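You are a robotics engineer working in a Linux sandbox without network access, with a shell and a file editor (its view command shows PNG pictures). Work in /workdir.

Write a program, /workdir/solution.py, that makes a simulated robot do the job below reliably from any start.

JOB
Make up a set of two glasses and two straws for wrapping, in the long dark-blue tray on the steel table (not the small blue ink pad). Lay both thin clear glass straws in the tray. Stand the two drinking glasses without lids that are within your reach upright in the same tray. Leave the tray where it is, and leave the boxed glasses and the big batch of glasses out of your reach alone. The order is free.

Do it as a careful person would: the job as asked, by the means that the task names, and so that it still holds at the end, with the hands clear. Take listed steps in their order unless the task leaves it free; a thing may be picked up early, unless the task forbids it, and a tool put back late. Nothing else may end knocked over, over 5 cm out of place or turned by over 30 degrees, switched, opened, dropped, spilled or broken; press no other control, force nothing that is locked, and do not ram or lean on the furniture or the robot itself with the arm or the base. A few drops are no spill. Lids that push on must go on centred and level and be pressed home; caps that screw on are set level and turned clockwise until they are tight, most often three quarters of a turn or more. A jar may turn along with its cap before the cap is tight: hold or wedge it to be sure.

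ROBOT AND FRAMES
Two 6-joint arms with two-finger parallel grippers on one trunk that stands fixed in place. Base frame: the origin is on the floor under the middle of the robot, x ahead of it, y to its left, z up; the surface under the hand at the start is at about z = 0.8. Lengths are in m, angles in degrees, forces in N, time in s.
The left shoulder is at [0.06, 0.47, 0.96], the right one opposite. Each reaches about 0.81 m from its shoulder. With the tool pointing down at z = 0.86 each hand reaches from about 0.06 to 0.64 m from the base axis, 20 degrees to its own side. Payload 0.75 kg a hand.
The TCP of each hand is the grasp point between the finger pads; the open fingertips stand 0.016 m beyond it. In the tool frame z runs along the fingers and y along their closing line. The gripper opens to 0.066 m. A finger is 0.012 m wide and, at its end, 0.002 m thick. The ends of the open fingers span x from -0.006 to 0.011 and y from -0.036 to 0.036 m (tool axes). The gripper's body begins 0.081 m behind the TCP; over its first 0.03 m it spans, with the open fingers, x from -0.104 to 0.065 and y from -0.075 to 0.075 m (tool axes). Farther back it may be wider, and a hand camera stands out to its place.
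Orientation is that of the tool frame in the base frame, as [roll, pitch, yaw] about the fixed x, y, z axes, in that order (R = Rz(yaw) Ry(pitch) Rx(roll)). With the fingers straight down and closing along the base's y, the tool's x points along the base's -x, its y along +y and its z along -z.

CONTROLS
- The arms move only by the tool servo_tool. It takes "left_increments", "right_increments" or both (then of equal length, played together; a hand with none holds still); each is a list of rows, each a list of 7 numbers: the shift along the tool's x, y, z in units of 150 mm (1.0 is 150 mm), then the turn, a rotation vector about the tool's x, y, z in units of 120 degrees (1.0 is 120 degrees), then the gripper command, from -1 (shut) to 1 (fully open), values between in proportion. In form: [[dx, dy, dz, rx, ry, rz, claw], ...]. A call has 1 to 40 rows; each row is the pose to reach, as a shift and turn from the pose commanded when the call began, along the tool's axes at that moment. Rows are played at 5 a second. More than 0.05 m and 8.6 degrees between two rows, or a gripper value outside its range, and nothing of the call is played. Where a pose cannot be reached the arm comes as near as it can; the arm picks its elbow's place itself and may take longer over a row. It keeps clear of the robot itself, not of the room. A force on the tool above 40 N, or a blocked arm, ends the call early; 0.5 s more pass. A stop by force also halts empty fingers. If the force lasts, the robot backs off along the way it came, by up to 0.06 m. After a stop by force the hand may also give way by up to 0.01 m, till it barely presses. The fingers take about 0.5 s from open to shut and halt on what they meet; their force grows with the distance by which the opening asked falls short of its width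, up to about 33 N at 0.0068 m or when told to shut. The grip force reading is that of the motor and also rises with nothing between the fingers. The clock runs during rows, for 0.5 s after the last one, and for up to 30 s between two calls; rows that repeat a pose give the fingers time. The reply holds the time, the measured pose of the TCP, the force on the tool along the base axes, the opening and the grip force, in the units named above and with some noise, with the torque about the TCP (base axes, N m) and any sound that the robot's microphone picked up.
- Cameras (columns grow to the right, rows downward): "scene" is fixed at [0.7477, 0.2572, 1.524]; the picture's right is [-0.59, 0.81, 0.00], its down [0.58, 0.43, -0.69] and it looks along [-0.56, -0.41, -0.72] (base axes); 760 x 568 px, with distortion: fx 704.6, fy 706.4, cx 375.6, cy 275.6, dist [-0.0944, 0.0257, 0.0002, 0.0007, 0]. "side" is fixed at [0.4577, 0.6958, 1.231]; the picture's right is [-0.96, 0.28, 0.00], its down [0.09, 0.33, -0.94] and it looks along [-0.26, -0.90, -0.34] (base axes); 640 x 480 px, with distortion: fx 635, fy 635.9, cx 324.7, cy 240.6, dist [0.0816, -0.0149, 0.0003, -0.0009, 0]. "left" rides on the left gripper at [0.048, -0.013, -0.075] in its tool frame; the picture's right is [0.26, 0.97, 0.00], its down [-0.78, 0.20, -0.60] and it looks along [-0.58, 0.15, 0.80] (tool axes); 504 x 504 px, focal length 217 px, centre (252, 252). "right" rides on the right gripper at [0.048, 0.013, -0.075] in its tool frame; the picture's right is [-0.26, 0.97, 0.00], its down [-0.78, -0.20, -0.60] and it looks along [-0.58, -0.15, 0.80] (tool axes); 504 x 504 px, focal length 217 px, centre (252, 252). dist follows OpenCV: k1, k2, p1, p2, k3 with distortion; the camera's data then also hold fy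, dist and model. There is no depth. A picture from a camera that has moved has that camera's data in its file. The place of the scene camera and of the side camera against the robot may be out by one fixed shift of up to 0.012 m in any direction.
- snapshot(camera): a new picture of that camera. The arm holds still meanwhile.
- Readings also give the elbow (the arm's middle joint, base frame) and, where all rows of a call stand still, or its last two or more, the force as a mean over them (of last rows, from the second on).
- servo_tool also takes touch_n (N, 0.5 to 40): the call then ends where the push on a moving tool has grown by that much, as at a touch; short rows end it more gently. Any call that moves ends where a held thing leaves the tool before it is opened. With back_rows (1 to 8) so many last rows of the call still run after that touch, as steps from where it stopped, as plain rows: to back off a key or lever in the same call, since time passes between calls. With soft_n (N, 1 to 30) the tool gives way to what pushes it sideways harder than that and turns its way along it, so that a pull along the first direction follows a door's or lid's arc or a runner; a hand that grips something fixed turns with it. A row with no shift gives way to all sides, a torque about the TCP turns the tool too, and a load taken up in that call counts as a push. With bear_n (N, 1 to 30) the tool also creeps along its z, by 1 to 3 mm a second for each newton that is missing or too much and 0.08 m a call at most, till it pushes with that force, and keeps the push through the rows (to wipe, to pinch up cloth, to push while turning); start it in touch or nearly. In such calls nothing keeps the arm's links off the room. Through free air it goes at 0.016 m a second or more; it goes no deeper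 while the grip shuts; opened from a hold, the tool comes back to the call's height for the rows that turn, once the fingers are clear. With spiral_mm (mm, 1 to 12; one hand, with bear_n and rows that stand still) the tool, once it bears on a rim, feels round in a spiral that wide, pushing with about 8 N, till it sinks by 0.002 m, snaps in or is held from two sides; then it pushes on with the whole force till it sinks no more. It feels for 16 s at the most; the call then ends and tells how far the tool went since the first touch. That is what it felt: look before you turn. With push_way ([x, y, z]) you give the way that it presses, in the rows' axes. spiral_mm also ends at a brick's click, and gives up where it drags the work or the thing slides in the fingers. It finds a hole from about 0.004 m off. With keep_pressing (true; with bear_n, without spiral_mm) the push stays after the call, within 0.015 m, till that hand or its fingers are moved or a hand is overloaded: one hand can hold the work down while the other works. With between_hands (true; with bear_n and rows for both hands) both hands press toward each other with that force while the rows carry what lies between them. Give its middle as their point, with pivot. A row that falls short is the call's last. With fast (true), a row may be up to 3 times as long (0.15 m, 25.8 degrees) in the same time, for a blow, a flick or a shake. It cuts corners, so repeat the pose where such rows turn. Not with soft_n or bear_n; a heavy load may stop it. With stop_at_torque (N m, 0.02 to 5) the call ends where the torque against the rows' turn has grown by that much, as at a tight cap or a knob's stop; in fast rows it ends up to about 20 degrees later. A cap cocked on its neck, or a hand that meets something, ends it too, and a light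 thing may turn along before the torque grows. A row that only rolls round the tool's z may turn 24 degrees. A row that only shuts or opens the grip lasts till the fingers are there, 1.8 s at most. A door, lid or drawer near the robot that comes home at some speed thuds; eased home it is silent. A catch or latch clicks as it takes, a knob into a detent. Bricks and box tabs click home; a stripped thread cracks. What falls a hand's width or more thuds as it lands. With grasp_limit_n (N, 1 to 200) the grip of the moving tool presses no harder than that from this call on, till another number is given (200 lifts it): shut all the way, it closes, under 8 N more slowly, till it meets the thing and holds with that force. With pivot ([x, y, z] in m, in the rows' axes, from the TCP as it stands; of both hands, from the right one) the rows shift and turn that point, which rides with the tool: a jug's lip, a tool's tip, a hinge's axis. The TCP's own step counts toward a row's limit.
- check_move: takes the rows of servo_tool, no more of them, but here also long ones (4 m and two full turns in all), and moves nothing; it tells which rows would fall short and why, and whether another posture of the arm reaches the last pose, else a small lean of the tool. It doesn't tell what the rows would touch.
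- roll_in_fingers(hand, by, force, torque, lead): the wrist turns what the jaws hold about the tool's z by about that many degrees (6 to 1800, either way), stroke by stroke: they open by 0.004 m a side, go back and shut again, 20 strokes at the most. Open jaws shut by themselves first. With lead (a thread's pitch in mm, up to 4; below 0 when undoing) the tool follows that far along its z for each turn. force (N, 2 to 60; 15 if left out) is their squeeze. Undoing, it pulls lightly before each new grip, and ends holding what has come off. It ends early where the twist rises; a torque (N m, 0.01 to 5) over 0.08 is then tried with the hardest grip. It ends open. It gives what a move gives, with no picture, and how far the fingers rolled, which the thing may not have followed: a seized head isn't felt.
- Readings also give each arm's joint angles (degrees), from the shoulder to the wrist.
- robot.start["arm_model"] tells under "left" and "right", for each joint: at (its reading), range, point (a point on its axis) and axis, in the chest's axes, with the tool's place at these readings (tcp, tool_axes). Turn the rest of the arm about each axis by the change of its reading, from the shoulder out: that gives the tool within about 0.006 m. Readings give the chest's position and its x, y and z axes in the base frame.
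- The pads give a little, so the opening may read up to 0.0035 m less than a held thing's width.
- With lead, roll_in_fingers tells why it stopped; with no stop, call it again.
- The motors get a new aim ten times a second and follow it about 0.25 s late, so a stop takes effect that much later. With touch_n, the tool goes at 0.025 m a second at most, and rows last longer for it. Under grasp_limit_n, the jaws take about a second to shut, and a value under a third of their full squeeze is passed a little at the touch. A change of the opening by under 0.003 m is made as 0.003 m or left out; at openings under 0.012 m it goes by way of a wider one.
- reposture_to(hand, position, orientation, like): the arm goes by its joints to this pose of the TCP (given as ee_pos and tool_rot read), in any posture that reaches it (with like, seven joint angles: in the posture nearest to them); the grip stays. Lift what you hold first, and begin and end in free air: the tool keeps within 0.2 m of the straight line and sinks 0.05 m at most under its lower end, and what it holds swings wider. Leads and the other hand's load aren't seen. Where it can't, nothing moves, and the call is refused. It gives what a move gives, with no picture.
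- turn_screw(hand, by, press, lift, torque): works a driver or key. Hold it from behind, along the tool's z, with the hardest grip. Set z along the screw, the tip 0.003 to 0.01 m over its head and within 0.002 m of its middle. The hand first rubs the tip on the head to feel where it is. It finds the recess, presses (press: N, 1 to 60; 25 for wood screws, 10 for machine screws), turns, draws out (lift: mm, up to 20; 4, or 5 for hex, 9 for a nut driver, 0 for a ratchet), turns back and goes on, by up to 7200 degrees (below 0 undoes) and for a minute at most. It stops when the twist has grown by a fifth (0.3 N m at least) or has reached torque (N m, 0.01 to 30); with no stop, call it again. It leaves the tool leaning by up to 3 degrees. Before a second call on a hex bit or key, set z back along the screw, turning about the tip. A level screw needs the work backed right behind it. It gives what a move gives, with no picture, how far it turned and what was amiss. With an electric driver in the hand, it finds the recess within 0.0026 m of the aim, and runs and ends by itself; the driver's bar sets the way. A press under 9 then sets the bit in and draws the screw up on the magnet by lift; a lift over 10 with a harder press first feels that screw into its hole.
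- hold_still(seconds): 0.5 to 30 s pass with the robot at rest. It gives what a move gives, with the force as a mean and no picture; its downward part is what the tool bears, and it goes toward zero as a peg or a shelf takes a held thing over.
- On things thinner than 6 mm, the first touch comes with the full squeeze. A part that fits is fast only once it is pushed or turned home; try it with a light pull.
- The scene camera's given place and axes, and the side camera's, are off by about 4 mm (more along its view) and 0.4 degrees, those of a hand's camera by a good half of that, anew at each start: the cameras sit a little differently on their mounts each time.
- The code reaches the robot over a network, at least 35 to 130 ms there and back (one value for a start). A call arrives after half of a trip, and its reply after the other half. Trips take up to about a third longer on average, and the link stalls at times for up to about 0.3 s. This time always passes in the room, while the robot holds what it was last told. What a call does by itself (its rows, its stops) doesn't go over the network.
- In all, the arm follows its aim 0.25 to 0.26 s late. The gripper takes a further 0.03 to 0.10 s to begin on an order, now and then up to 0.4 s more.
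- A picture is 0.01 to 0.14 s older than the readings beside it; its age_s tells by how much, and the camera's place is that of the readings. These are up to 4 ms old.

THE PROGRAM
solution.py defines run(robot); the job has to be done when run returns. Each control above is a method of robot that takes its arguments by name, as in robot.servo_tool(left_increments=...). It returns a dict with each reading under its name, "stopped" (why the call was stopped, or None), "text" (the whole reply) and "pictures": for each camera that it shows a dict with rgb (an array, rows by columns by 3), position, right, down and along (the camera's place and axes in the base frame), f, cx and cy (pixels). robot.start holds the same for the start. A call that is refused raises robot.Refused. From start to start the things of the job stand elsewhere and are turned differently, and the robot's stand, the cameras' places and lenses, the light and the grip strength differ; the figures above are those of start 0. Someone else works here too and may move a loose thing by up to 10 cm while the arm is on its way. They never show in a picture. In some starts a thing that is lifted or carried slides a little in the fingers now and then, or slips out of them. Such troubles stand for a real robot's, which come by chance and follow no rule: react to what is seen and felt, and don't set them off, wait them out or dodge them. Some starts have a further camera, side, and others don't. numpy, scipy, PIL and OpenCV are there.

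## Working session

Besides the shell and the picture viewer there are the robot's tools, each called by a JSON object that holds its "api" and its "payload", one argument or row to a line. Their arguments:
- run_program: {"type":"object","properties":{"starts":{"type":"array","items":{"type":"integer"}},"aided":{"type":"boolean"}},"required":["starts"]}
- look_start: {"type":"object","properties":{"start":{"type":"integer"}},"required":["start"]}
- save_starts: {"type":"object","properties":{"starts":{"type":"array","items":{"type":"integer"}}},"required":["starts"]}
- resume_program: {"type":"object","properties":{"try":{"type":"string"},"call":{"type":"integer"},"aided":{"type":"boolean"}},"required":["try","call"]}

Start 0 reads:
clock: 0.0
left_ee_pos: [0.3341, 0.1175, 0.9978]
left_tool_rot: [179.5, -0.4, 180.0]
left_ft_force: [0.9, -0.2, 0.1]
left_ft_torque: [0.0, 0.01, 0.01]
left_opening: 0.0659
left_gripper_force: 0.0
left_joint angles: [52.1, 18.2, 0.0, 77.3, 0.0, 85.2, 52.0]
left_elbow: [0.152, 0.3509, 1.2262]
right_ee_pos: [0.2605, -0.1278, 1.0873]
right_tool_rot: [-179.5, -0.4, -179.9]
right_ft_force: [0.7, -0.1, 0.3]
right_ft_torque: [-0.01, 0.01, 0.02]
right_opening: 0.0659
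right_gripper_force: 0.1
right_joint angles: [59.6, 8.1, 0.0, 74.5, 0.1, 98.0, 59.4]
right_elbow: [0.1109, -0.3831, 1.2489]
chest position: [-0.0003, 0.0001, 0.96]
chest axes: [[1.0, 0.0, 0.0], [0.0, 1.0, 0.0], [0.0, 0.0, 1.0]]
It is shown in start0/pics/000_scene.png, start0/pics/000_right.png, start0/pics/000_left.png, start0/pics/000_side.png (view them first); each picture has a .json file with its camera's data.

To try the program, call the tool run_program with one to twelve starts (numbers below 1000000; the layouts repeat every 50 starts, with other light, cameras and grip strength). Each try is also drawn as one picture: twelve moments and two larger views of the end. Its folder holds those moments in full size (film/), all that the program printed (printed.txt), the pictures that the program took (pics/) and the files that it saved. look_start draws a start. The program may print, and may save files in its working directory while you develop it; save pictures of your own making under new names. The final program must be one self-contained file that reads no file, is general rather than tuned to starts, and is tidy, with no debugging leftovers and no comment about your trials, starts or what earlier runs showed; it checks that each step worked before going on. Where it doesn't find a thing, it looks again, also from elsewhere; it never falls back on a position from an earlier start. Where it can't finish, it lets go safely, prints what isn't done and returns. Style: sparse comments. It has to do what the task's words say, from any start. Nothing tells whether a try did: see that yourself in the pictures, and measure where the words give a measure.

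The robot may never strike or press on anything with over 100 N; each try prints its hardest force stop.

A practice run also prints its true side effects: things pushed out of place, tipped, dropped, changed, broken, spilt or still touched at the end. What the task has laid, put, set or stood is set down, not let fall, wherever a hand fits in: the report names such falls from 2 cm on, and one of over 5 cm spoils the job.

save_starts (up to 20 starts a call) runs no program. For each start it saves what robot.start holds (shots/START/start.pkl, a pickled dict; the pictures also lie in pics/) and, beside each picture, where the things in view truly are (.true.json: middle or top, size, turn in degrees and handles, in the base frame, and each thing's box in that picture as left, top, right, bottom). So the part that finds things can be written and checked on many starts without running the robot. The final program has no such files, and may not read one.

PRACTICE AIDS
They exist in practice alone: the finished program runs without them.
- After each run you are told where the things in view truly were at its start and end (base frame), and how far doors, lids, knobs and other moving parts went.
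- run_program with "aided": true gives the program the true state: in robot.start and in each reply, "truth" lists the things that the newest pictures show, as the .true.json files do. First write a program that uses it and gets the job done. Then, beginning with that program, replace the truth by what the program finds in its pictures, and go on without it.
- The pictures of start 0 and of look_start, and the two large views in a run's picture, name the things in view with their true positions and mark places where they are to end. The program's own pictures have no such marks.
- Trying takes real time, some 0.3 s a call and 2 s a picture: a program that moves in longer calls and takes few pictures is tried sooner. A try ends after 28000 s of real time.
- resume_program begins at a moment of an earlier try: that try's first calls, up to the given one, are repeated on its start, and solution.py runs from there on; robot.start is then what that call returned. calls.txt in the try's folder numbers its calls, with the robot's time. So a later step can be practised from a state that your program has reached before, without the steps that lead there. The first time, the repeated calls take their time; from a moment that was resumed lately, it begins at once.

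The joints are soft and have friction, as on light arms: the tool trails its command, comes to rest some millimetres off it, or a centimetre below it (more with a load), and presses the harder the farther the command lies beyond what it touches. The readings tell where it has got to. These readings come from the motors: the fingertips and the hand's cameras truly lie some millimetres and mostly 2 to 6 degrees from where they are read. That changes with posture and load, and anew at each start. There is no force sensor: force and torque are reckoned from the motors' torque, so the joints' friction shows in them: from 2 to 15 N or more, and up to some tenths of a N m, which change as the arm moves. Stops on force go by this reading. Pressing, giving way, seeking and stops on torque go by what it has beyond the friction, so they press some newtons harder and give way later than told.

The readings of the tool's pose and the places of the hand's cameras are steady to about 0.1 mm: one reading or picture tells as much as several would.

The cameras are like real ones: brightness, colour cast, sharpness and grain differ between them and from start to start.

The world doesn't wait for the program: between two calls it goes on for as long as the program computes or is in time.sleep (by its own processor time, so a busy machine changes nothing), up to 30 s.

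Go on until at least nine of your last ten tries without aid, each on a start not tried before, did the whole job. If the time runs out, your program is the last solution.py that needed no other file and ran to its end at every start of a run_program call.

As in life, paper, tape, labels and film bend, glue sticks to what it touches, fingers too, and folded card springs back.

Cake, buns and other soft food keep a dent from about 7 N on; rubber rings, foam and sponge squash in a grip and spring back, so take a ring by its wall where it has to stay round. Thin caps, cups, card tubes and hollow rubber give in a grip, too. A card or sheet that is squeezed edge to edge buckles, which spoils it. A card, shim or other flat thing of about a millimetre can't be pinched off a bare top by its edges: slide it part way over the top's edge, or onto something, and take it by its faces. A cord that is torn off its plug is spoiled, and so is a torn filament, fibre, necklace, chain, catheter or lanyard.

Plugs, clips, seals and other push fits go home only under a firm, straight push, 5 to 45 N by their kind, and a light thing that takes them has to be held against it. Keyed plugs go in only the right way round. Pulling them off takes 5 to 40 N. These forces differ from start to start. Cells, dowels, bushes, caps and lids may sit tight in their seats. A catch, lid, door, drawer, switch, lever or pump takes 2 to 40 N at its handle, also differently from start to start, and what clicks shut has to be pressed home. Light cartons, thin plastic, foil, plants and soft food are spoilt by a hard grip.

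```bash
cd /workdir; ls -laR . | head -60; for f in start0/pics/*.json; do echo $f; cat $f; echo; done; nproc; free -g; python3 -c "import cv2, scipy, numpy; print(cv2.__version__, scipy.__version__, numpy.__version__)"; pip list 2>/dev/null
```

```text
.:
total 16
drwxr-xr-x  4 agent agent 4096 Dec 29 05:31 .
drwxr-xr-x 22 root  root  4096 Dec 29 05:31 ..
drwxr-xr-x  2 agent agent 4096 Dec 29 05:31 pics
drwxr-xr-x  3 agent agent 4096 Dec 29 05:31 start0

./pics:
total 8
drwxr-xr-x 2 agent agent 4096 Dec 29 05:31 .
drwxr-xr-x 4 agent agent 4096 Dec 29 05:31 ..

./start0:
total 12
drwxr-xr-x 3 agent agent 4096 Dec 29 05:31 .
drwxr-xr-x 4 agent agent 4096 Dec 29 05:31 ..
drwxr-xr-x 2 agent agent 4096 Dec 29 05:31 pics

./start0/pics:
total 1432
drwxr-xr-x 2 agent agent   4096 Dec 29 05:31 .
drwxr-xr-x 3 agent agent   4096 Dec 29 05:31 ..
-rw-r--r-- 1 agent agent    197 Jan  1  1970 000_left.json
-rw-r--r-- 1 agent agent 328606 Jan  1  1970 000_left.png
-rw-r--r-- 1 agent agent    198 Jan  1  1970 000_right.json
-rw-r--r-- 1 agent agent 283960 Jan  1  1970 000_right.png
-rw-r--r-- 1 agent agent    274 Jan  1  1970 000_scene.json
-rw-r--r-- 1 agent agent 490279 Jan  1  1970 000_scene.png
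-rw-r--r-- 1 agent agent    274 Jan  1  1970 000_side.json
-rw-r--r-- 1 agent agent 331629 Jan  1  1970 000_side.png
start0/pics/000_left.json
{"position": [0.2863, 0.1041, 1.0732], "right": [-0.2534, 0.9673, 0.0112], "down": [0.7807, 0.1976, 0.5927], "along": [0.5711, 0.159, -0.8054], "f": 216.6, "cx": 252.0, "cy": 252.0, "age_s": 0.115}
start0/pics/000_right.json
{"position": [0.2142, -0.1154, 1.163], "right": [0.2549, 0.9669, -0.011], "down": [0.7805, -0.199, 0.5926], "along": [0.5708, -0.1596, -0.8055], "f": 216.6, "cx": 252.0, "cy": 252.0, "age_s": 0.128}
start0/pics/000_scene.json
{"position": [0.7477, 0.2572, 1.524], "right": [-0.5899, 0.8075, 0.0], "down": [0.5819, 0.4251, -0.6933], "along": [-0.5598, -0.409, -0.7206], "f": 704.6, "cx": 375.6, "cy": 275.6, "fy": 706.4, "dist": [-0.0944, 0.0257, 0.0002, 0.0007, 0], "model": "radial", "age_s": 0.133}
start0/pics/000_side.json
{"position": [0.4577, 0.6958, 1.231], "right": [-0.9608, 0.2774, 0.0], "down": [0.0946, 0.3277, -0.94], "along": [-0.2607, -0.9031, -0.3411], "f": 635.0, "cx": 324.7, "cy": 240.6, "fy": 635.9, "dist": [0.0816, -0.0149, 0.0003, -0.0009, 0], "model": "radial", "age_s": 0.116}
2
               total        used        free      shared  buff/cache   available
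Mem:               3           0           3           0           0           3
Swap:              0           0           0
4.12.0 1.16.1 2.3.5
```

View /workdir/start0/pics/000_scene.png

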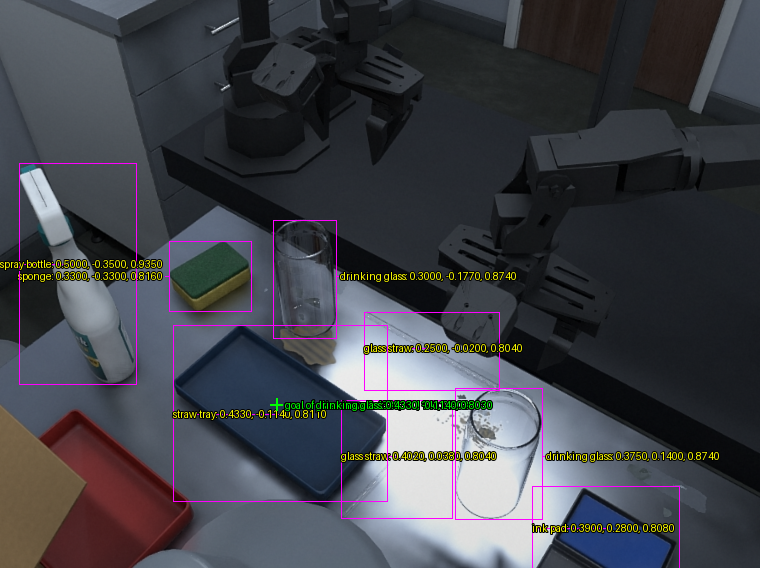

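View /workdir/start0/pics/000_right.png

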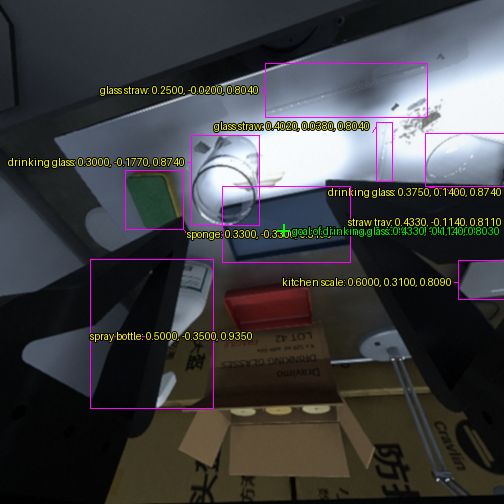

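View /workdir/start0/pics/000_left.png

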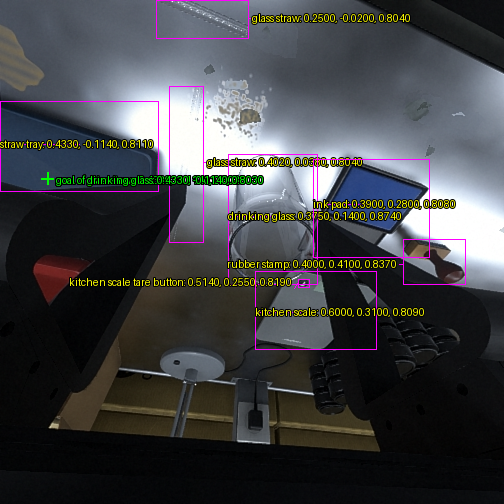

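View /workdir/start0/pics/000_side.png

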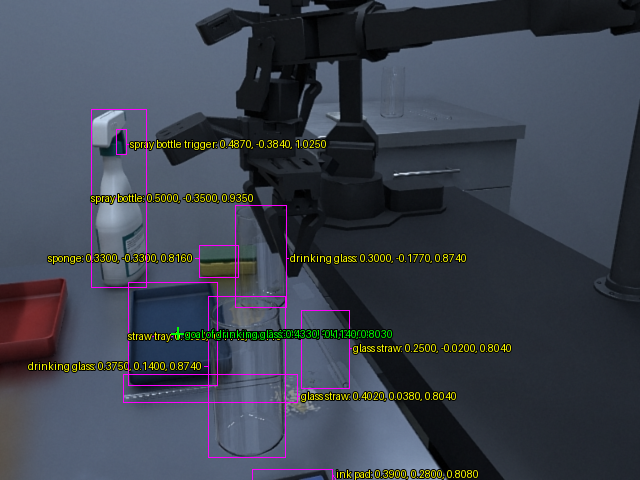

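{"api": "save_starts", "payload": {
  "starts": [0,1,2,3,4,5,6,7,8,9,10,11,12,13,14,15,16,17,18,19]
}}

```text
shots/0: start.pkl, pics/000_scene.true.json, pics/000_right.true.json, pics/000_left.true.json, pics/000_side.true.json
shots/1: start.pkl, pics/000_scene.true.json, pics/000_right.true.json, pics/000_left.true.json, pics/000_side.true.json
shots/2: start.pkl, pics/000_scene.true.json, pics/000_right.true.json, pics/000_left.true.json, pics/000_side.true.json
shots/3: start.pkl, pics/000_scene.true.json, pics/000_right.true.json, pics/000_left.true.json, pics/000_side.true.json
shots/4: start.pkl, pics/000_scene.true.json, pics/000_right.true.json, pics/000_left.true.json, pics/000_side.true.json
shots/5: start.pkl, pics/000_scene.true.json, pics/000_right.true.json, pics/000_left.true.json, pics/000_side.true.json
shots/6: start.pkl, pics/000_scene.true.json, pics/000_right.true.json, pics/000_left.true.json, pics/000_side.true.json
shots/7: start.pkl, pics/000_scene.true.json, pics/000_right.true.json, pics/000_left.true.json, pics/000_side.true.json
shots/8: start.pkl, pics/000_scene.true.json, pics/000_right.true.json, pics/000_left.true.json, pics/000_side.true.json
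shots/9: start.pkl, pics/000_scene.true.json, pics/000_right.true.json, pics/000_left.true.json, pics/000_side.true.json
shots/10: start.pkl, pics/000_scene.true.json, pics/000_right.true.json, pics/000_left.true.json, pics/000_side.true.json
shots/11: start.pkl, pics/000_scene.true.json, pics/000_right.true.json, pics/000_left.true.json, pics/000_side.true.json
shots/12: start.pkl, pics/000_scene.true.json, pics/000_right.true.json, pics/000_left.true.json, pics/000_side.true.json
shots/13: start.pkl, pics/000_scene.true.json, pics/000_right.true.json, pics/000_left.true.json, pics/000_side.true.json
shots/14: start.pkl, pics/000_scene.true.json, pics/000_right.true.json, pics/000_left.true.json, pics/000_side.true.json
shots/15: start.pkl, pics/000_scene.true.json, pics/000_right.true.json, pics/000_left.true.json, pics/000_side.true.json
shots/16: start.pkl, pics/000_scene.true.json, pics/000_right.true.json, pics/000_left.true.json, pics/000_side.true.json
shots/17: start.pkl, pics/000_scene.true.json, pics/000_right.true.json, pics/000_left.true.json, pics/000_side.true.json
shots/18: start.pkl, pics/000_scene.true.json, pics/000_right.true.json, pics/000_left.true.json, pics/000_side.true.json
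shots/19: start.pkl, pics/000_scene.true.json, pics/000_right.true.json, pics/000_left.true.json, pics/000_side.true.json
```

```bash
cd /workdir; ls -R shots/0; cat shots/0/pics/*.true.json; python3 -c "
import pickle
d=pickle.load(open('shots/0/start.pkl','rb'))
for k,v in d.items():
    if k=='pictures':
        for c,p in v.items(): print(c,{a:(b if a!='rgb' else b.shape) for a,b in p.items()})
    else: print(k,':',v)
"
```

```text
shots/0:
pics
start.pkl

shots/0/pics:
000_left.json
000_left.png
000_left.true.json
000_right.json
000_right.png
000_right.true.json
000_scene.json
000_scene.png
000_scene.true.json
000_side.json
000_side.png
000_side.true.json
{"time_s": 0.0, "things": [{"name": "glass straw", "centre": [0.25, -0.02, 0.804], "size": [0.2, 0.008, 0.008], "yaw": -90.0, "tilt": 0, "foot_top_z": [0.8, 0.808], "box": [156, 0, 248, 38]}, {"name": "straw tray", "top": [0.433, -0.114, 0.803], "size": [0.228, 0.108], "yaw": -91.0}, {"name": "glass straw", "centre": [0.402, 0.038, 0.804], "size": [0.2, 0.008, 0.008], "yaw": -4.0, "tilt": 0, "foot_top_z": [0.8, 0.808], "box": [169, 86, 203, 242]}, {"name": "drinking glass", "centre": [0.375, 0.14, 0.874], "size": [0.072, 0.07, 0.148], "yaw": -5.0, "tilt": 0, "foot_top_z": [0.8, 0.948], "box": [228, 154, 317, 284]}, {"name": "drinking glass", "centre": [0.3, -0.177, 0.874], "size": [0.072, 0.07, 0.148], "yaw": -82.0, "tilt": 0, "foot_top_z": [0.8, 0.948]}, {"name": "ink pad", "centre": [0.39, 0.28, 0.808], "size": [0.11, 0.144, 0.016], "yaw": -90.0, "tilt": 0, "foot_top_z": [0.8, 0.816], "box": [313, 159, 429, 257]}, {"name": "kitchen scale tare button", "centre": [0.514, 0.255, 0.819], "handles": [[0.514, 0.255, 0.821]], "moves": "slides", "axis": [0.0, 0.0, -1.0], "now": -0.0, "shut_open": [0.0, 0.002], "box":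 [298, 279, 309, 287]}, {"name": "straw tray", "centre": [0.433, -0.114, 0.811], "size": [0.24, 0.12, 0.022], "yaw": -91.0, "tilt": 0, "foot_top_z": [0.8, 0.822], "box": [0, 101, 158, 191]}, {"name": "sponge", "centre": [0.33, -0.33, 0.816], "corners": [[0.379, -0.308, 0.803], [0.291, -0.293, 0.803], [0.281, -0.352, 0.817], [0.369, -0.367, 0.829]], "top_z": 0.832}, {"name": "spray bottle trigger", "centre": [0.487, -0.384, 1.025], "handles": [[0.485, -0.391, 1.02]], "moves": "turns", "axis": [0.94, -0.34, 0.0], "pivot": [0.489, -0.381, 1.048], "now": -0.0, "shut_open": [0.0, 20.0]}, {"name": "rubber stamp", "centre": [0.4, 0.41, 0.837], "size": [0.056, 0.029, 0.074], "yaw": -85.0, "tilt": 0, "foot_top_z": [0.8, 0.873], "box": [403, 239, 465, 284]}, {"name": "spray bottle", "centre": [0.5, -0.35, 0.935], "size": [0.111, 0.058, 0.27], "yaw": 70.0, "tilt": 0, "foot_top_z": [0.8, 1.07]}, {"name": "kitchen scale", "centre": [0.6, 0.31, 0.809], "size": [0.17, 0.22, 0.018], "yaw": -90.0, "tilt": 0, "foot_top_z": [0.8, 0.818], "box": [255, 271, 376, 349]}]}{"time_s": 0.0, "things": [{"name": "glass straw", "centre": [0.25, -0.02, 0.804], "size": [0.2, 0.008, 0.008], "yaw": -90.0, "tilt": 0, "foot_top_z": [0.8, 0.808], "box": [265, 63, 427, 117]}, {"name": "straw tray", "top": [0.433, -0.114, 0.803], "size": [0.228, 0.108], "yaw": -91.0}, {"name": "glass straw", "centre": [0.402, 0.038, 0.804], "size": [0.2, 0.008, 0.008], "yaw": -4.0, "tilt": 0, "foot_top_z": [0.8, 0.808], "box": [376, 122, 392, 181]}, {"name": "drinking glass", "centre": [0.375, 0.14, 0.874], "size": [0.072, 0.07, 0.148], "yaw": -5.0, "tilt": 0, "foot_top_z": [0.8, 0.948], "box": [425, 133, 504, 186]}, {"name": "drinking glass", "centre": [0.3, -0.177, 0.874], "size": [0.072, 0.07, 0.148], "yaw": -82.0, "tilt":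 0, "foot_top_z": [0.8, 0.948], "box": [191, 135, 259, 225]}, {"name": "ink pad", "centre": [0.39, 0.28, 0.808], "size": [0.11, 0.144, 0.016], "yaw": -90.0, "tilt": 0, "foot_top_z": [0.8, 0.816]}, {"name": "kitchen scale tare button", "centre": [0.514, 0.255, 0.819], "handles": [[0.514, 0.255, 0.821]], "moves": "slides", "axis": [0.0, 0.0, -1.0], "now": -0.0, "shut_open": [0.0, 0.002]}, {"name": "straw tray", "centre": [0.433, -0.114, 0.811], "size": [0.24, 0.12, 0.022], "yaw": -91.0, "tilt": 0, "foot_top_z": [0.8, 0.822], "box": [222, 186, 350, 262]}, {"name": "sponge", "centre": [0.33, -0.33, 0.816], "corners": [[0.379, -0.308, 0.803], [0.291, -0.293, 0.803], [0.281, -0.352, 0.817], [0.369, -0.367, 0.829]], "top_z": 0.832, "box": [125, 170, 183, 229]}, {"name": "spray bottle trigger", "centre": [0.487, -0.384, 1.025], "handles": [[0.485, -0.391, 1.02]], "moves": "turns", "axis": [0.94, -0.34, 0.0], "pivot": [0.489, -0.381, 1.048], "now": -0.0, "shut_open": [0.0, 20.0]}, {"name": "rubber stamp", "centre": [0.4, 0.41, 0.837], "size": [0.056, 0.029, 0.074], "yaw": -85.0, "tilt": 0, "foot_top_z": [0.8, 0.873]}, {"name": "spray bottle", "centre": [0.5, -0.35, 0.935], "size": [0.111, 0.058, 0.27], "yaw": 70.0, "tilt": 0, "foot_top_z": [0.8, 1.07], "box": [90, 259, 213, 408]}, {"name": "kitchen scale", "centre": [0.6, 0.31, 0.809], "size": [0.17, 0.22, 0.018], "yaw": -90.0, "tilt": 0, "foot_top_z": [0.8, 0.818], "box": [458, 260, 504, 299]}]}{"time_s": 0.0, "things": [{"name": "glass straw", "centre": [0.25, -0.02, 0.804], "size": [0.2, 0.008, 0.008], "yaw": -90.0, "tilt": 0, "foot_top_z": [0.8, 0.808], "box": [364, 312, 499, 390]}, {"name": "straw tray", "top": [0.433, -0.114, 0.803], "size": [0.228, 0.108], "yaw": -91.0}, {"name": "glass straw", "centre": [0.402, 0.038, 0.804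], "size": [0.2, 0.008, 0.008], "yaw": -4.0, "tilt": 0, "foot_top_z": [0.8, 0.808], "box": [341, 400, 452, 518]}, {"name": "drinking glass", "centre": [0.375, 0.14, 0.874], "size": [0.072, 0.07, 0.148], "yaw": -5.0, "tilt": 0, "foot_top_z": [0.8, 0.948], "box": [455, 388, 542, 519]}, {"name": "drinking glass", "centre": [0.3, -0.177, 0.874], "size": [0.072, 0.07, 0.148], "yaw": -82.0, "tilt": 0, "foot_top_z": [0.8, 0.948], "box": [273, 220, 336, 338]}, {"name": "ink pad", "centre": [0.39, 0.28, 0.808], "size": [0.11, 0.144, 0.016], "yaw": -90.0, "tilt": 0, "foot_top_z": [0.8, 0.816], "box": [532, 486, 679, 575]}, {"name": "kitchen scale tare button", "centre": [0.514, 0.255, 0.819], "handles": [[0.514, 0.255, 0.821]], "moves": "slides", "axis": [0.0, 0.0, -1.0], "now": -0.0, "shut_open": [0.0, 0.002]}, {"name": "straw tray", "centre": [0.433, -0.114, 0.811], "size": [0.24, 0.12, 0.022], "yaw": -91.0, "tilt": 0, "foot_top_z": [0.8, 0.822], "box": [173, 325, 387, 501]}, {"name": "sponge", "centre": [0.33, -0.33, 0.816], "corners": [[0.379, -0.308, 0.803], [0.291, -0.293, 0.803], [0.281, -0.352, 0.817], [0.369, -0.367, 0.829]], "top_z": 0.832, "box": [169, 241, 251, 311]}, {"name": "spray bottle trigger", "centre": [0.487, -0.384, 1.025], "handles": [[0.485, -0.391, 1.02]], "moves": "turns", "axis": [0.94, -0.34, 0.0], "pivot": [0.489, -0.381, 1.048], "now": -0.0, "shut_open": [0.0, 20.0]}, {"name": "rubber stamp", "centre": [0.4, 0.41, 0.837], "size": [0.056, 0.029, 0.074], "yaw": -85.0, "tilt": 0, "foot_top_z": [0.8, 0.873]}, {"name": "spray bottle", "centre": [0.5, -0.35, 0.935], "size": [0.111, 0.058, 0.27], "yaw": 70.0, "tilt": 0, "foot_top_z": [0.8, 1.07], "box": [19, 163, 136, 384]}, {"name": "kitchen scale", "centre": [0.6, 0.31, 0.809], "size": [0.17, 0.22, 0.018],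 "yaw": -90.0, "tilt": 0, "foot_top_z": [0.8, 0.818]}]}{"time_s": 0.0, "things": [{"name": "glass straw", "centre": [0.25, -0.02, 0.804], "size": [0.2, 0.008, 0.008], "yaw": -90.0, "tilt": 0, "foot_top_z": [0.8, 0.808], "box": [301, 310, 349, 388]}, {"name": "straw tray", "top": [0.433, -0.114, 0.803], "size": [0.228, 0.108], "yaw": -91.0}, {"name": "glass straw", "centre": [0.402, 0.038, 0.804], "size": [0.2, 0.008, 0.008], "yaw": -4.0, "tilt": 0, "foot_top_z": [0.8, 0.808], "box": [123, 374, 297, 402]}, {"name": "drinking glass", "centre": [0.375, 0.14, 0.874], "size": [0.072, 0.07, 0.148], "yaw": -5.0, "tilt": 0, "foot_top_z": [0.8, 0.948], "box": [208, 296, 285, 457]}, {"name": "drinking glass", "centre": [0.3, -0.177, 0.874], "size": [0.072, 0.07, 0.148], "yaw": -82.0, "tilt": 0, "foot_top_z": [0.8, 0.948], "box": [235, 205, 286, 307]}, {"name": "ink pad", "centre": [0.39, 0.28, 0.808], "size": [0.11, 0.144, 0.016], "yaw": -90.0, "tilt": 0, "foot_top_z": [0.8, 0.816], "box": [252, 469, 332, 484]}, {"name": "kitchen scale tare button", "centre": [0.514, 0.255, 0.819], "handles": [[0.514, 0.255, 0.821]], "moves": "slides", "axis": [0.0, 0.0, -1.0], "now": -0.0, "shut_open": [0.0, 0.002]}, {"name": "straw tray", "centre": [0.433, -0.114, 0.811], "size": [0.24, 0.12, 0.022], "yaw": -91.0, "tilt": 0, "foot_top_z": [0.8, 0.822], "box": [128, 282, 217, 385]}, {"name": "sponge", "centre": [0.33, -0.33, 0.816], "corners": [[0.379, -0.308, 0.803], [0.291, -0.293, 0.803], [0.281, -0.352, 0.817], [0.369, -0.367, 0.829]], "top_z": 0.832, "box": [199, 245, 238, 277]}, {"name": "spray bottle trigger", "centre": [0.487, -0.384, 1.025], "handles": [[0.485, -0.391, 1.02]], "moves": "turns", "axis": [0.94, -0.34, 0.0], "pivot": [0.489, -0.381, 1.048], "now": -0.0, "shut_open": [0.0, 20.0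], "box": [116, 129, 126, 154]}, {"name": "rubber stamp", "centre": [0.4, 0.41, 0.837], "size": [0.056, 0.029, 0.074], "yaw": -85.0, "tilt": 0, "foot_top_z": [0.8, 0.873]}, {"name": "spray bottle", "centre": [0.5, -0.35, 0.935], "size": [0.111, 0.058, 0.27], "yaw": 70.0, "tilt": 0, "foot_top_z": [0.8, 1.07], "box": [91, 109, 146, 287]}, {"name": "kitchen scale", "centre": [0.6, 0.31, 0.809], "size": [0.17, 0.22, 0.018], "yaw": -90.0, "tilt": 0, "foot_top_z": [0.8, 0.818]}]}stopped : None
text : clock: 0.0
left_ee_pos: [0.3341, 0.1175, 0.9978]
left_tool_rot: [179.5, -0.4, 180.0]
left_ft_force: [0.9, -0.2, 0.1]
left_ft_torque: [0.0, 0.01, 0.01]
left_opening: 0.0659
left_gripper_force: 0.0
left_joint angles: [52.1, 18.2, 0.0, 77.3, 0.0, 85.2, 52.0]
left_elbow: [0.152, 0.3509, 1.2262]
right_ee_pos: [0.2605, -0.1278, 1.0873]
right_tool_rot: [-179.5, -0.4, -179.9]
right_ft_force: [0.7, -0.1, 0.3]
right_ft_torque: [-0.01, 0.01, 0.02]
right_opening: 0.0659
right_gripper_force: 0.1
right_joint angles: [59.6, 8.1, 0.0, 74.5, 0.1, 98.0, 59.4]
right_elbow: [0.1109, -0.3831, 1.2489]
chest position: [-0.0003, 0.0001, 0.96]
chest axes: [[1.0, 0.0, 0.0], [0.0, 1.0, 0.0], [0.0, 0.0, 1.0]]
clock : 0.0
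left_ee_pos : [0.3341, 0.1175, 0.9978]
left_tool_rot : [179.5, -0.4, 180.0]
left_ft_force : [0.9, -0.2, 0.1]
left_ft_torque : [0.0, 0.01, 0.01]
left_opening : 0.0659
left_gripper_force : 0.0
left_joint angles : [52.1, 18.2, 0.0, 77.3, 0.0, 85.2, 52.0]
left_elbow : [0.152, 0.3509, 1.2262]
right_ee_pos : [0.2605, -0.1278, 1.0873]
right_tool_rot : [-179.5, -0.4, -179.9]
right_ft_force : [0.7, -0.1, 0.3]
right_ft_torque : [-0.01, 0.01, 0.02]
right_opening : 0.0659
right_gripper_force : 0.1
right_joint angles : [59.6, 8.1, 0.0, 74.5, 0.1, 98.0, 59.4]
right_elbow : [0.1109, -0.3831, 1.2489]
chest position : [-0.0003, 0.0001, 0.96]
chest axes : [[1.0, 0.0, 0.0], [0.0, 1.0, 0.0], [0.0, 0.0, 1.0]]
scene {'position': array([0.7477, 0.2572, 1.524 ]), 'right': array([-0.5899,  0.8075,  0.    ]), 'down': array([ 0.5819,  0.4251, -0.6933]), 'along': array([-0.5598, -0.409 , -0.7206]), 'f': 704.6, 'cx': 375.6, 'cy': 275.6, 'fy': 706.4, 'dist': array([-0.0944,  0.0257,  0.0002,  0.0007,  0.    ]), 'model': 'radial', 'age_s': 0.133, 'rgb': (568, 760, 3)}
right {'position': array([ 0.2142, -0.1154,  1.163 ]), 'right': array([ 0.2549,  0.9669, -0.011 ]), 'down': array([ 0.7805, -0.199 ,  0.5926]), 'along': array([ 0.5708, -0.1596, -0.8055]), 'f': 216.6, 'cx': 252.0, 'cy': 252.0, 'age_s': 0.128, 'rgb': (504, 504, 3)}
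left {'position': array([0.2863, 0.1041, 1.0732]), 'right': array([-0.2534,  0.9673,  0.0112]), 'down': array([0.7807, 0.1976, 0.5927]), 'along': array([ 0.5711,  0.159 , -0.8054]), 'f': 216.6, 'cx': 252.0, 'cy': 252.0, 'age_s': 0.115, 'rgb': (504, 504, 3)}
side {'position': array([0.4577, 0.6958, 1.231 ]), 'right': array([-0.9608,  0.2774,  0.    ]), 'down': array([ 0.0946,  0.3277, -0.94  ]), 'along': array([-0.2607, -0.9031, -0.3411]), 'f': 635.0, 'cx': 324.7, 'cy': 240.6, 'fy': 635.9, 'dist': array([ 0.0816, -0.0149,  0.0003, -0.0009,  0.    ]), 'model': 'radial', 'age_s': 0.116, 'rgb': (480, 640, 3)}
arm_model : {'left': {'at': [52.12, 18.19, 0.0, 77.31, 0.05, 85.19, 52.03], 'range': [[-175.0, 175.0], [-104.0, 70.0], [0.0, 0.0], [2.0, 178.0], [-175.0, 175.0], [-105.0, 126.0], [-175.0, 175.0]], 'point': [[0.06, 0.47, -0.048], [0.06, 0.47, 0.0], [0.06, 0.47, 0.0], [0.1522, 0.3514, 0.2664], [0.2745, 0.1943, 0.2473], [0.3356, 0.1157, 0.2377], [0.3348, 0.1167, 0.133]], 'axis': [[0.0, 0.0, -1.0], [0.7893, 0.614, 0.0], [0.0, 0.0, 0.0], [0.7893, 0.614, 0.0], [-0.6112, 0.7857, 0.0957], [0.7892, 0.6141, -0.0008], [0.008, -0.009, 0.9999]], 'slides': [False, False, False, False, False, False, False], 'tcp': [0.3341, 0.1175, 0.038], 'tool_axes': [[-1.0, 0.0007, 0.0072], [0.0007, 1.0, 0.009], [-0.0072, 0.009, -0.9999]]}, 'right': {'at': [59.58, 8.13, 0.0, 74.54, 0.12, 98.04, 59.4], 'range': [[-175.0, 175.0], [-104.0, 70.0], [0.0, 0.0], [2.0, 178.0], [-175.0, 175.0], [-105.0, 126.0], [-175.0, 175.0]], 'point': [[0.06, -0.47, -0.0481], [0.06, -0.47, 0.0], [0.06, -0.47, 0.0], [0.1113, -0.3826, 0.2886], [0.2118, -0.2115, 0.3141], [0.262, -0.126, 0.3268], [0.2612, -0.127, 0.2221]], 'axis': [[0.0, 0.0, 1.0], [-0.8623, 0.5064, 0.0], [0.0, 0.0, 0.0], [-0.8623, 0.5064, 0.0], [0.5022, 0.8553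, 0.1276], [-0.8625, 0.5061, 0.0022], [-0.0081, -0.0096, -0.9999]], 'slides': [False, False, False, False, False, False, False], 'tcp': [0.2605, -0.1279, 0.1271], 'tool_axes': [[-1.0, -0.0025, 0.0073], [-0.0026, 1.0, -0.0095], [-0.0073, -0.0096, -0.9999]]}}
```

{"api": "save_starts", "payload": {
  "starts": [20,21,22,23,24,25,26,27,28,29,30,31,32,33,34,35,36,37,38,39]
}}

```text
shots/20: start.pkl, pics/000_scene.true.json, pics/000_right.true.json, pics/000_left.true.json, pics/000_side.true.json
shots/21: start.pkl, pics/000_scene.true.json, pics/000_right.true.json, pics/000_left.true.json, pics/000_side.true.json
shots/22: start.pkl, pics/000_scene.true.json, pics/000_right.true.json, pics/000_left.true.json, pics/000_side.true.json
shots/23: start.pkl, pics/000_scene.true.json, pics/000_right.true.json, pics/000_left.true.json, pics/000_side.true.json
shots/24: start.pkl, pics/000_scene.true.json, pics/000_right.true.json, pics/000_left.true.json, pics/000_side.true.json
shots/25: start.pkl, pics/000_scene.true.json, pics/000_right.true.json, pics/000_left.true.json, pics/000_side.true.json
shots/26: start.pkl, pics/000_scene.true.json, pics/000_right.true.json, pics/000_left.true.json, pics/000_side.true.json
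shots/27: start.pkl, pics/000_scene.true.json, pics/000_right.true.json, pics/000_left.true.json, pics/000_side.true.json
shots/28: start.pkl, pics/000_scene.true.json, pics/000_right.true.json, pics/000_left.true.json, pics/000_side.true.json
shots/29: start.pkl, pics/000_scene.true.json, pics/000_right.true.json, pics/000_left.true.json, pics/000_side.true.json
shots/30: start.pkl, pics/000_scene.true.json, pics/000_right.true.json, pics/000_left.true.json, pics/000_side.true.json
shots/31: start.pkl, pics/000_scene.true.json, pics/000_right.true.json, pics/000_left.true.json, pics/000_side.true.json
shots/32: start.pkl, pics/000_scene.true.json, pics/000_right.true.json, pics/000_left.true.json, pics/000_side.true.json
shots/33: start.pkl, pics/000_scene.true.json, pics/000_right.true.json, pics/000_left.true.json, pics/000_side.true.json
shots/34: start.pkl, pics/000_scene.true.json, pics/000_right.true.json, pics/000_left.true.json, pics/000_side.true.json
shots/35: start.pkl, pics/000_scene.true.json, pics/000_right.true.json, pics/000_left.true.json, pics/000_side.true.json
shots/36: start.pkl, pics/000_scene.true.json, pics/000_right.true.json, pics/000_left.true.json, pics/000_side.true.json
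shots/37: start.pkl, pics/000_scene.true.json, pics/000_right.true.json, pics/000_left.true.json, pics/000_side.true.json
shots/38: start.pkl, pics/000_scene.true.json, pics/000_right.true.json, pics/000_left.true.json, pics/000_side.true.json
shots/39: start.pkl, pics/000_scene.true.json, pics/000_right.true.json, pics/000_left.true.json, pics/000_side.true.json
```

```bash
cd /workdir; mkdir -p dev; cat > dev/common.py <<'EOF'
import pickle, json, glob, os, numpy as np
def load(s):
    d=pickle.load(open(f'/workdir/shots/{s}/start.pkl','rb'))
    th={}
    for f in sorted(glob.glob(f'/workdir/shots/{s}/pics/*.true.json')):
        for t in json.load(open(f))['things']:
            key=(t['name'],tuple(t.get('centre',t.get('top'))))
            th[key]=t
    return d,list(th.values())
EOF
cat > dev/lay.py <<'EOF'
from common import *
for s in range(40):
    d,th=load(s)
    print(s,list(d['pictures']),'L',d['left_ee_pos'],'R',d['right_ee_pos'],d['chest position'], d['pictures']['scene']['position'])
    for n in ['straw tray','glass straw','drinking glass']:
        print('    ',n,[(t['centre'],t['yaw'],t['size']) for t in th if t['name']==n and 'centre' in t])
    print('     other',[(t['name'],t['centre'][:2]) for t in th if t['name'] not in ['straw tray','glass straw','drinking glass'] and 'moves' not in t])
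EOF
cd dev; python3 lay.py | head -100
```

```text
0 ['scene', 'right', 'left', 'side'] L [0.3341, 0.1175, 0.9978] R [0.2605, -0.1278, 1.0873] [-0.0003, 0.0001, 0.96] [0.7477 0.2572 1.524 ]
     straw tray [([0.433, -0.114, 0.811], -91.0, [0.24, 0.12, 0.022])]
     glass straw [([0.25, -0.02, 0.804], -90.0, [0.2, 0.008, 0.008]), ([0.402, 0.038, 0.804], -4.0, [0.2, 0.008, 0.008])]
     drinking glass [([0.375, 0.14, 0.874], -5.0, [0.072, 0.07, 0.148]), ([0.3, -0.177, 0.874], -82.0, [0.072, 0.07, 0.148])]
     other [('ink pad', [0.39, 0.28]), ('sponge', [0.33, -0.33]), ('rubber stamp', [0.4, 0.41]), ('spray bottle', [0.5, -0.35]), ('kitchen scale', [0.6, 0.31])]
1 ['scene', 'right', 'left', 'side'] L [0.2961, 0.1954, 1.1221] R [0.2787, -0.0791, 1.0751] [-0.0, -0.0, 0.9601] [ 0.8048 -0.3055  1.4003]
     straw tray [([0.47, 0.03, 0.811], -90.0, [0.24, 0.12, 0.022])]
     glass straw [([0.3, 0.03, 0.804], -90.0, [0.2, 0.008, 0.008]), ([0.338, 0.061, 0.804], 87.0, [0.2, 0.008, 0.008])]
     drinking glass [([0.414, 0.205, 0.874], -91.0, [0.072, 0.07, 0.148]), ([0.301, -0.144, 0.874], 7.0, [0.072, 0.07, 0.148])]
     other [('sponge', [0.38, -0.28]), ('ink pad', [0.44, 0.33]), ('spray bottle', [0.55, -0.3]), ('rubber stamp', [0.45, 0.46])]
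2 ['scene', 'right', 'left', 'side'] L [0.3371, 0.2486, 1.0939] R [0.3483, -0.0621, 1.0275] [-0.0001, 0.0, 0.96] [0.7707 0.4088 1.4474]
     straw tray [([0.436, 0.094, 0.811], -82.0, [0.24, 0.12, 0.022])]
     glass straw [([0.245, 0.079, 0.804], -107.0, [0.2, 0.008, 0.008]), ([0.34, 0.132, 0.804], 91.0, [0.2, 0.008, 0.008])]
     drinking glass [([0.454, 0.273, 0.874], 90.0, [0.072, 0.07, 0.148]), ([0.455, -0.1, 0.874], 112.0, [0.072, 0.07, 0.148])]
     other [('sponge', [0.33, -0.23]), ('spray bottle', [0.5, -0.25]), ('ink pad', [0.39, 0.38]), ('rubber stamp', [0.4, 0.51]), ('reject tray', [0.655, -0.095]), ('kitchen scale', [0.6, 0.41])]
3 ['scene', 'right', 'left', 'side'] L [0.3841, 0.2597, 1.0219] R [0.3511, -0.0483, 0.9973] [0.0, -0.0001, 0.96] [-0.0622  0.4241  1.5898]
     straw tray [([0.461, 0.075, 0.811], 107.0, [0.24, 0.12, 0.022])]
     glass straw [([0.256, 0.195, 0.804], 94.0, [0.2, 0.008, 0.008]), ([0.327, 0.065, 0.804], 87.0, [0.2, 0.008, 0.008])]
     drinking glass [([0.32, 0.26, 0.874], -90.0, [0.072, 0.07, 0.148]), ([0.245, -0.083, 0.874], 0.0, [0.072, 0.07, 0.148])]
     other [('ink pad', [0.39, 0.38]), ('sponge', [0.33, -0.23]), ('spray bottle', [0.5, -0.25]), ('rubber stamp', [0.4, 0.51]), ('kitchen scale', [0.6, 0.41]), ('reject tray', [0.655, -0.095]), ('black plastic lid', [0.599, 0.562])]
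4 ['scene', 'right', 'left', 'side'] L [0.3122, 0.1677, 1.0694] R [0.3381, -0.105, 0.9976] [-0.0, -0.0, 0.9601] [ 0.7516 -0.1572  1.5517]
     straw tray [([0.468, 0.009, 0.811], 89.0, [0.24, 0.12, 0.022])]
     glass straw [([0.242, 0.032, 0.804], -84.0, [0.2, 0.008, 0.008]), ([0.324, 0.027, 0.804], 88.0, [0.2, 0.008, 0.008])]
     drinking glass [([0.4, 0.209, 0.874], -170.0, [0.072, 0.07, 0.148]), ([0.34, -0.131, 0.874], 90.0, [0.072, 0.07, 0.148])]
     other [('sponge', [0.33, -0.28]), ('spray bottle', [0.5, -0.3]), ('ink pad', [0.39, 0.33]), ('reject tray', [0.655, -0.145]), ('rubber stamp', [0.4, 0.46]), ('kitchen scale', [0.6, 0.36])]
5 ['scene', 'right', 'left', 'side'] L [0.2592, 0.1306, 1.0936] R [0.2858, -0.0452, 1.0585] [0.0, -0.0, 0.9599] [0.4726 0.5987 1.5471]
     straw tray [([0.48, 0.028, 0.811], -99.0, [0.24, 0.12, 0.022])]
     glass straw [([0.278, 0.082, 0.804], -93.0, [0.2, 0.008, 0.008]), ([0.374, 0.095, 0.804], -86.0, [0.2, 0.008, 0.008])]
     drinking glass [([0.288, 0.264, 0.874], 117.0, [0.072, 0.07, 0.148]), ([0.246, -0.097, 0.874], -43.0, [0.072, 0.07, 0.148])]
     other [('sponge', [0.33, -0.23]), ('spray bottle', [0.5, -0.25]), ('ink pad', [0.39, 0.38]), ('reject tray', [0.655, -0.095])]
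6 ['scene', 'right', 'left', 'side'] L [0.3364, 0.2495, 1.0703] R [0.286, -0.0515, 1.0683] [-0.0, 0.0001, 0.96] [ 0.7411 -0.4453  1.8497]
     straw tray [([0.49, 0.127, 0.811], -80.0, [0.24, 0.12, 0.022])]
     glass straw [([0.239, 0.163, 0.804], -79.0, [0.2, 0.008, 0.008]), ([0.316, 0.102, 0.804], -105.0, [0.2, 0.008, 0.008])]
     drinking glass [([0.35, 0.256, 0.874], -78.0, [0.072, 0.07, 0.148]), ([0.294, -0.062, 0.874], -8.0, [0.072, 0.07, 0.148])]
     other [('ink pad', [0.39, 0.38]), ('sponge', [0.33, -0.23]), ('spray bottle', [0.5, -0.25]), ('rubber stamp', [0.4, 0.51]), ('kitchen scale', [0.6, 0.41])]
7 ['scene', 'right', 'left', 'side'] L [0.3378, 0.1069, 0.9982] R [0.2625, -0.1239, 1.0895] [0.0002, 0.0, 0.9599] [0.7547 0.1191 1.5579]
     straw tray [([0.485, 0.005, 0.811], 90.0, [0.24, 0.12, 0.022])]
     glass straw [([0.234, -0.072, 0.804], -94.0, [0.2, 0.008, 0.008]), ([0.343, -0.013, 0.804], 66.0, [0.2, 0.008, 0.008])]
     drinking glass [([0.353, 0.158, 0.874], -20.0, [0.072, 0.07, 0.148]), ([0.37, -0.195, 0.874], -174.0, [0.072, 0.07, 0.148])]
     other [('ink pad', [0.39, 0.28]), ('sponge', [0.33, -0.33]), ('rubber stamp', [0.4, 0.41]), ('spray bottle', [0.5, -0.35]), ('kitchen scale', [0.6, 0.31])]
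8 ['scene', 'right', 'left', 'side'] L [0.3184, 0.1555, 1.0648] R [0.3272, -0.1338, 1.0232] [0.0003, 0.0, 0.96] [ 0.7367 -0.2427  1.4965]
     straw tray [([0.441, 0.016, 0.811], -90.0, [0.24, 0.12, 0.022])]
     glass straw [([0.242, -0.04, 0.804], 88.0, [0.2, 0.008, 0.008]), ([0.31, -0.02, 0.804], -90.0, [0.2, 0.008, 0.008])]
     drinking glass [([0.302, 0.134, 0.874], 176.0, [0.072, 0.07, 0.148]), ([0.243, -0.207, 0.874], -42.0, [0.072, 0.07, 0.148])]
     other [('sponge', [0.33, -0.33]), ('ink pad', [0.39, 0.28]), ('spray bottle', [0.5, -0.35]), ('rubber stamp', [0.4, 0.41]), ('reject tray', [0.655, -0.195]), ('kitchen scale', [0.6, 0.31])]
9 ['scene', 'right', 'left', 'side'] L [0.2647, 0.1193, 1.0895] R [0.3432, -0.088, 1.0185] [-0.0, 0.0, 0.9601] [0.4831 0.4547 1.5807]
     straw tray [([0.49, 0.038, 0.811], 82.0, [0.24, 0.12, 0.022])]
     glass straw [([0.242, 0.08, 0.804], 91.0, [0.2, 0.008, 0.008]), ([0.341, -0.04, 0.804], 59.0, [0.2, 0.008, 0.008])]
     drinking glass [([0.353, 0.201, 0.874], 151.0, [0.072, 0.07, 0.148]), ([0.26, -0.19, 0.874], -4.0, [0.072, 0.07, 0.148])]
     other [('sponge', [0.33, -0.28]), ('spray bottle', [0.5, -0.3]), ('ink pad', [0.39, 0.33]), ('reject tray', [0.655, -0.145])]
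10 ['scene', 'right', 'left', 'side'] L [0.3203, 0.1521, 1.0527] R [0.2796, -0.0758, 1.0603] [0.0002, -0.0, 0.9601] [ 0.6919 -0.2966  1.5553]
     straw tray [([0.465, 0.071, 0.811], 6.0, [0.24, 0.12, 0.022])]
     glass straw [([0.242, -0.044, 0.804], -71.0, [0.2, 0.008, 0.008]), ([0.313, -0.045, 0.804], 85.0, [0.2, 0.008, 0.008])]
     drinking glass [([0.378, 0.219, 0.874], 3.0, [0.072, 0.07, 0.148]), ([0.443, -0.162, 0.874], -173.0, [0.072, 0.07, 0.148])]
     other [('ink pad', [0.39, 0.33]), ('sponge', [0.33, -0.28]), ('spray bottle', [0.5, -0.3]), ('rubber stamp', [0.4, 0.46]), ('kitchen scale', [0.6, 0.36])]
11 ['scene', 'right', 'left', 'side'] L [0.3459, 0.236, 1.0865] R [0.2785, -0.0815, 1.0658] [0.0002, 0.0, 0.9599] [ 0.5915 -0.3274  1.5636]
     straw tray [([0.449, 0.042, 0.811], -76.0, [0.24, 0.12, 0.022])]
     glass straw [([0.265, 0.106, 0.804], 92.0, [0.2, 0.008, 0.008]), ([0.31, 0.08, 0.804], -90.0, [0.2, 0.008, 0.008])]
     drinking glass [([0.342, 0.272, 0.874], 171.0, [0.072, 0.07, 0.148]), ([0.242, -0.127, 0.874], 168.0, [0.072, 0.07, 0.148])]
     other [('sponge', [0.33, -0.23]), ('ink pad', [0.39, 0.38]), ('spray bottle', [0.5, -0.25]), ('rubber stamp', [0.4, 0.51]), ('kitchen scale', [0.6, 0.41])]
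12 ['scene', 'right', 'left', 'side'] L [0.2746, 0.0939, 1.0565] R [0.407, -0.2257, 0.9987] [0.0002, -0.0, 0.96] [-0.0142 -0.4066  1.5956]
     straw tray [([0.46, -0.02, 0.811], 85.0, [0.24, 0.12, 0.022])]
     glass straw [([0.234, -0.127, 0.804], -100.0, [0.2, 0.008, 0.008]), ([0.309, -0.008, 0.804], -89.0, [0.2, 0.008, 0.008])]
     drinking glass [([0.253, 0.156, 0.874], 159.0, [0.072, 0.07, 0.148]), ([0.32, -0.195, 0.874], 33.0, [0.072, 0.07, 0.148])]
     other [('spray bottle', [0.5, -0.35]), ('sponge', [0.33, -0.33]), ('reject tray', [0.655, -0.195]), ('ink pad', [0.39, 0.28]), ('rubber stamp', [0.4, 0.41])]
13 ['scene', 'right', 'left', 'side'] L [0.3255, 0.2632, 1.0353] R [0.3489, -0.0612, 1.0305] [0.0, 0.0, 0.9601] [0.8466 0.0595 1.4733]
     straw tray [([0.475, 0.115, 0.811], -92.0, [0.24, 0.12, 0.022])]
     glass straw [([0.242, 0.03, 0.804], -118.0, [0.2, 0.008, 0.008]), ([0.31, 0.03, 0.804], -90.0, [0.2, 0.008, 0.008])]
     drinking glass [([0.242, 0.224, 0.874], -43.0, [0.072, 0.07, 0.148]), ([0.242, -0.17, 0.874], -67.0, [0.072, 0.07, 0.148])]
     other [('ink pad', [0.39, 0.33]), ('rubber stamp', [0.4, 0.46]), ('sponge', [0.33, -0.28]), ('spray bottle', [0.5, -0.3]), ('kitchen scale', [0.6, 0.36]), ('reject tray', [0.655, -0.145]), ('black plastic lid', [0.598, 0.512])]
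14 ['scene', 'right', 'left', 'side'] L [0.3074, 0.1768, 1.1125] R [0.2802, -0.0756, 1.0678] [-0.0001, 0.0, 0.9601] [ 0.7754 -0.3212  1.4426]
     straw tray [([0.482, 0.027, 0.811], 89.0, [0.24, 0.12, 0.022])]
     glass straw [([0.256, 0.053, 0.804], -88.0, [0.2, 0.008, 0.008]), ([0.31, 0.03, 0.804], -90.0, [0.2, 0.008, 0.008])]
     drinking glass [([0.255, 0.228, 0.874], -179.0, [0.072, 0.07, 0.148]), ([0.286, -0.144, 0.874], -170.0, [0.072, 0.07, 0.148])]
     other [('sponge', [0.33, -0.28]), ('ink pad', [0.39, 0.33]), ('spray bottle', [0.5, -0.3]), ('rubber stamp', [0.4, 0.46])]
15 ['scene', 'right', 'left', 'side'] L [0.3053, 0.1801, 1.0754] R [0.3366, -0.1078, 0.9977] [-0.0001, 0.0001, 0.96] [0.6536 0.6018 1.3882]
     straw tray [([0.504, 0.066, 0.811], -97.0, [0.24, 0.12, 0.022])]
     glass straw [([0.381, 0.048, 0.804], -90.0, [0.2, 0.008, 0.008]), ([0.283, 0.073, 0.804], 102.0, [0.2, 0.008, 0.008])]
     drinking glass [([0.336, 0.248, 0.874], 18.0, [0.072, 0.07, 0.148]), ([0.313, -0.132, 0.874], 91.0, [0.072, 0.07, 0.148])]
     other [('sponge', [0.38, -0.23]), ('spray bottle', [0.55, -0.25]), ('ink pad', [0.44, 0.38]), ('reject tray', [0.705, -0.095]), ('rubber stamp', [0.45, 0.51])]
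16 ['scene', 'right', 'left', 'side'] L [0.3306, 0.1271, 0.9988] R [0.3381, -0.1058, 1.0383] [0.0, 0.0001, 0.9599] [0.7948 0.1623 1.5746]
     straw tray [([0.454, -0.049, 0.811], 106.0, [0.24, 0.12, 0.022])]
     glass straw [([0.246, 0.054, 0.804], -107.0, [0.2, 0.008, 0.008]), ([0.31, 0.03, 0.804], -90.0, [0.2, 0.008, 0.008])]
     drinking glass [([0.384, 0.17, 0.874], 40.0, [0.072, 0.07, 0.148]), ([0.247, -0.123, 0.874], 172.0, [0.072, 0.07, 0.148])]
     other [('sponge', [0.33, -0.28]), ('spray bottle', [0.5, -0.3]), ('ink pad', [0.39, 0.33]), ('rubber stamp', [0.4, 0.46]), ('reject tray', [0.655, -0.145]), ('kitchen scale', [0.6, 0.36])]
17 ['scene', 'right', 'left', 'side'] L [0.3769, 0.1804, 0.9983] R [0.2756, -0.091, 1.0712] [0.0, 0.0, 0.96] [ 0.9595 -0.0865  1.3924]
     straw tray [([0.497, 0.091, 0.811], -180.0, [0.24, 0.12, 0.022])]
     glass straw [([0.311, 0.04, 0.804], 89.0, [0.2, 0.008, 0.008]), ([0.36, 0.03, 0.804], -90.0, [0.2, 0.008, 0.008])]
     drinking glass [([0.492, 0.221, 0.874], 99.0, [0.072, 0.07, 0.148]), ([0.427, -0.151, 0.874], -72.0, [0.072, 0.07, 0.148])]
     other [('ink pad', [0.44, 0.33]), ('rubber stamp', [0.45, 0.46]), ('sponge', [0.38, -0.28]), ('kitchen scale', [0.65, 0.36]), ('spray bottle', [0.55, -0.3]), ('black plastic lid', [0.648, 0.512])]
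18 ['scene', 'right', 'left', 'side'] L [0.3147, 0.1637, 1.0665] R [0.3274, -0.1359, 1.0378] [-0.0001, -0.0, 0.9599] [ 0.6452 -0.2414  1.5431]
     straw tray [([0.42, 0.03, 0.811], -90.0, [0.24, 0.12, 0.022])]
     glass straw [([0.237, 0.113, 0.804], 109.0, [0.2, 0.008, 0.008]), ([0.316, -0.058, 0.804], -74.0, [0.2, 0.008, 0.008])]
     drinking glass [([0.385, 0.211, 0.874], -77.0, [0.072, 0.07, 0.148]), ([0.407, -0.161, 0.874], 4.0, [0.072, 0.07, 0.148])]
     other [('sponge', [0.33, -0.28]), ('spray bottle', [0.5, -0.3]), ('ink pad', [0.39, 0.33]), ('rubber stamp', [0.4, 0.46]), ('reject tray', [0.655, -0.145]), ('kitchen scale', [0.6, 0.36])]
19 ['scene', 'right', 'left', 'side'] L [0.3659, 0.3616, 1.0951] R [0.3494, -0.0556, 0.9972] [-0.0001, 0.0, 0.9601] [-0.2234  0.4379  1.4703]
     straw tray [([0.459, 0.127, 0.811], -10.0, [0.24, 0.12, 0.022])]
     glass straw [([0.243, 0.103, 0.804], 84.0, [0.2, 0.008, 0.008]), ([0.31, 0.08, 0.804], -90.0, [0.2, 0.008, 0.008])]
     drinking glass [([0.34, 0.269, 0.874], -86.0, [0.072, 0.07, 0.148]), ([0.232, -0.063, 0.874], -8.0, [0.072, 0.07, 0.148])]
     other [('sponge', [0.33, -0.23]), ('spray bottle', [0.5, -0.25]), ('ink pad', [0.39, 0.38]), ('rubber stamp', [0.4, 0.51]), ('reject tray', [0.655, -0.095]), ('kitchen scale', [0.6, 0.41]), ('black plastic lid', [0.598, 0.562])]Traceback (most recent call last):
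  File "/workdir/dev/lay.py", line 6, in <module>
    print('    ',n,[(t['centre'],t['yaw'],t['size']) for t in th if t['name']==n and 'centre' in t])
    ~~~~~^^^^^^^^^^^^^^^^^^^^^^^^^^^^^^^^^^^^^^^^^^^^^^^^^^^^^^^^^^^^^^^^^^^^^^^^^^^^^^^^^^^^^^^^^^^
BrokenPipeError: [Errno 32] Broken pipe
```

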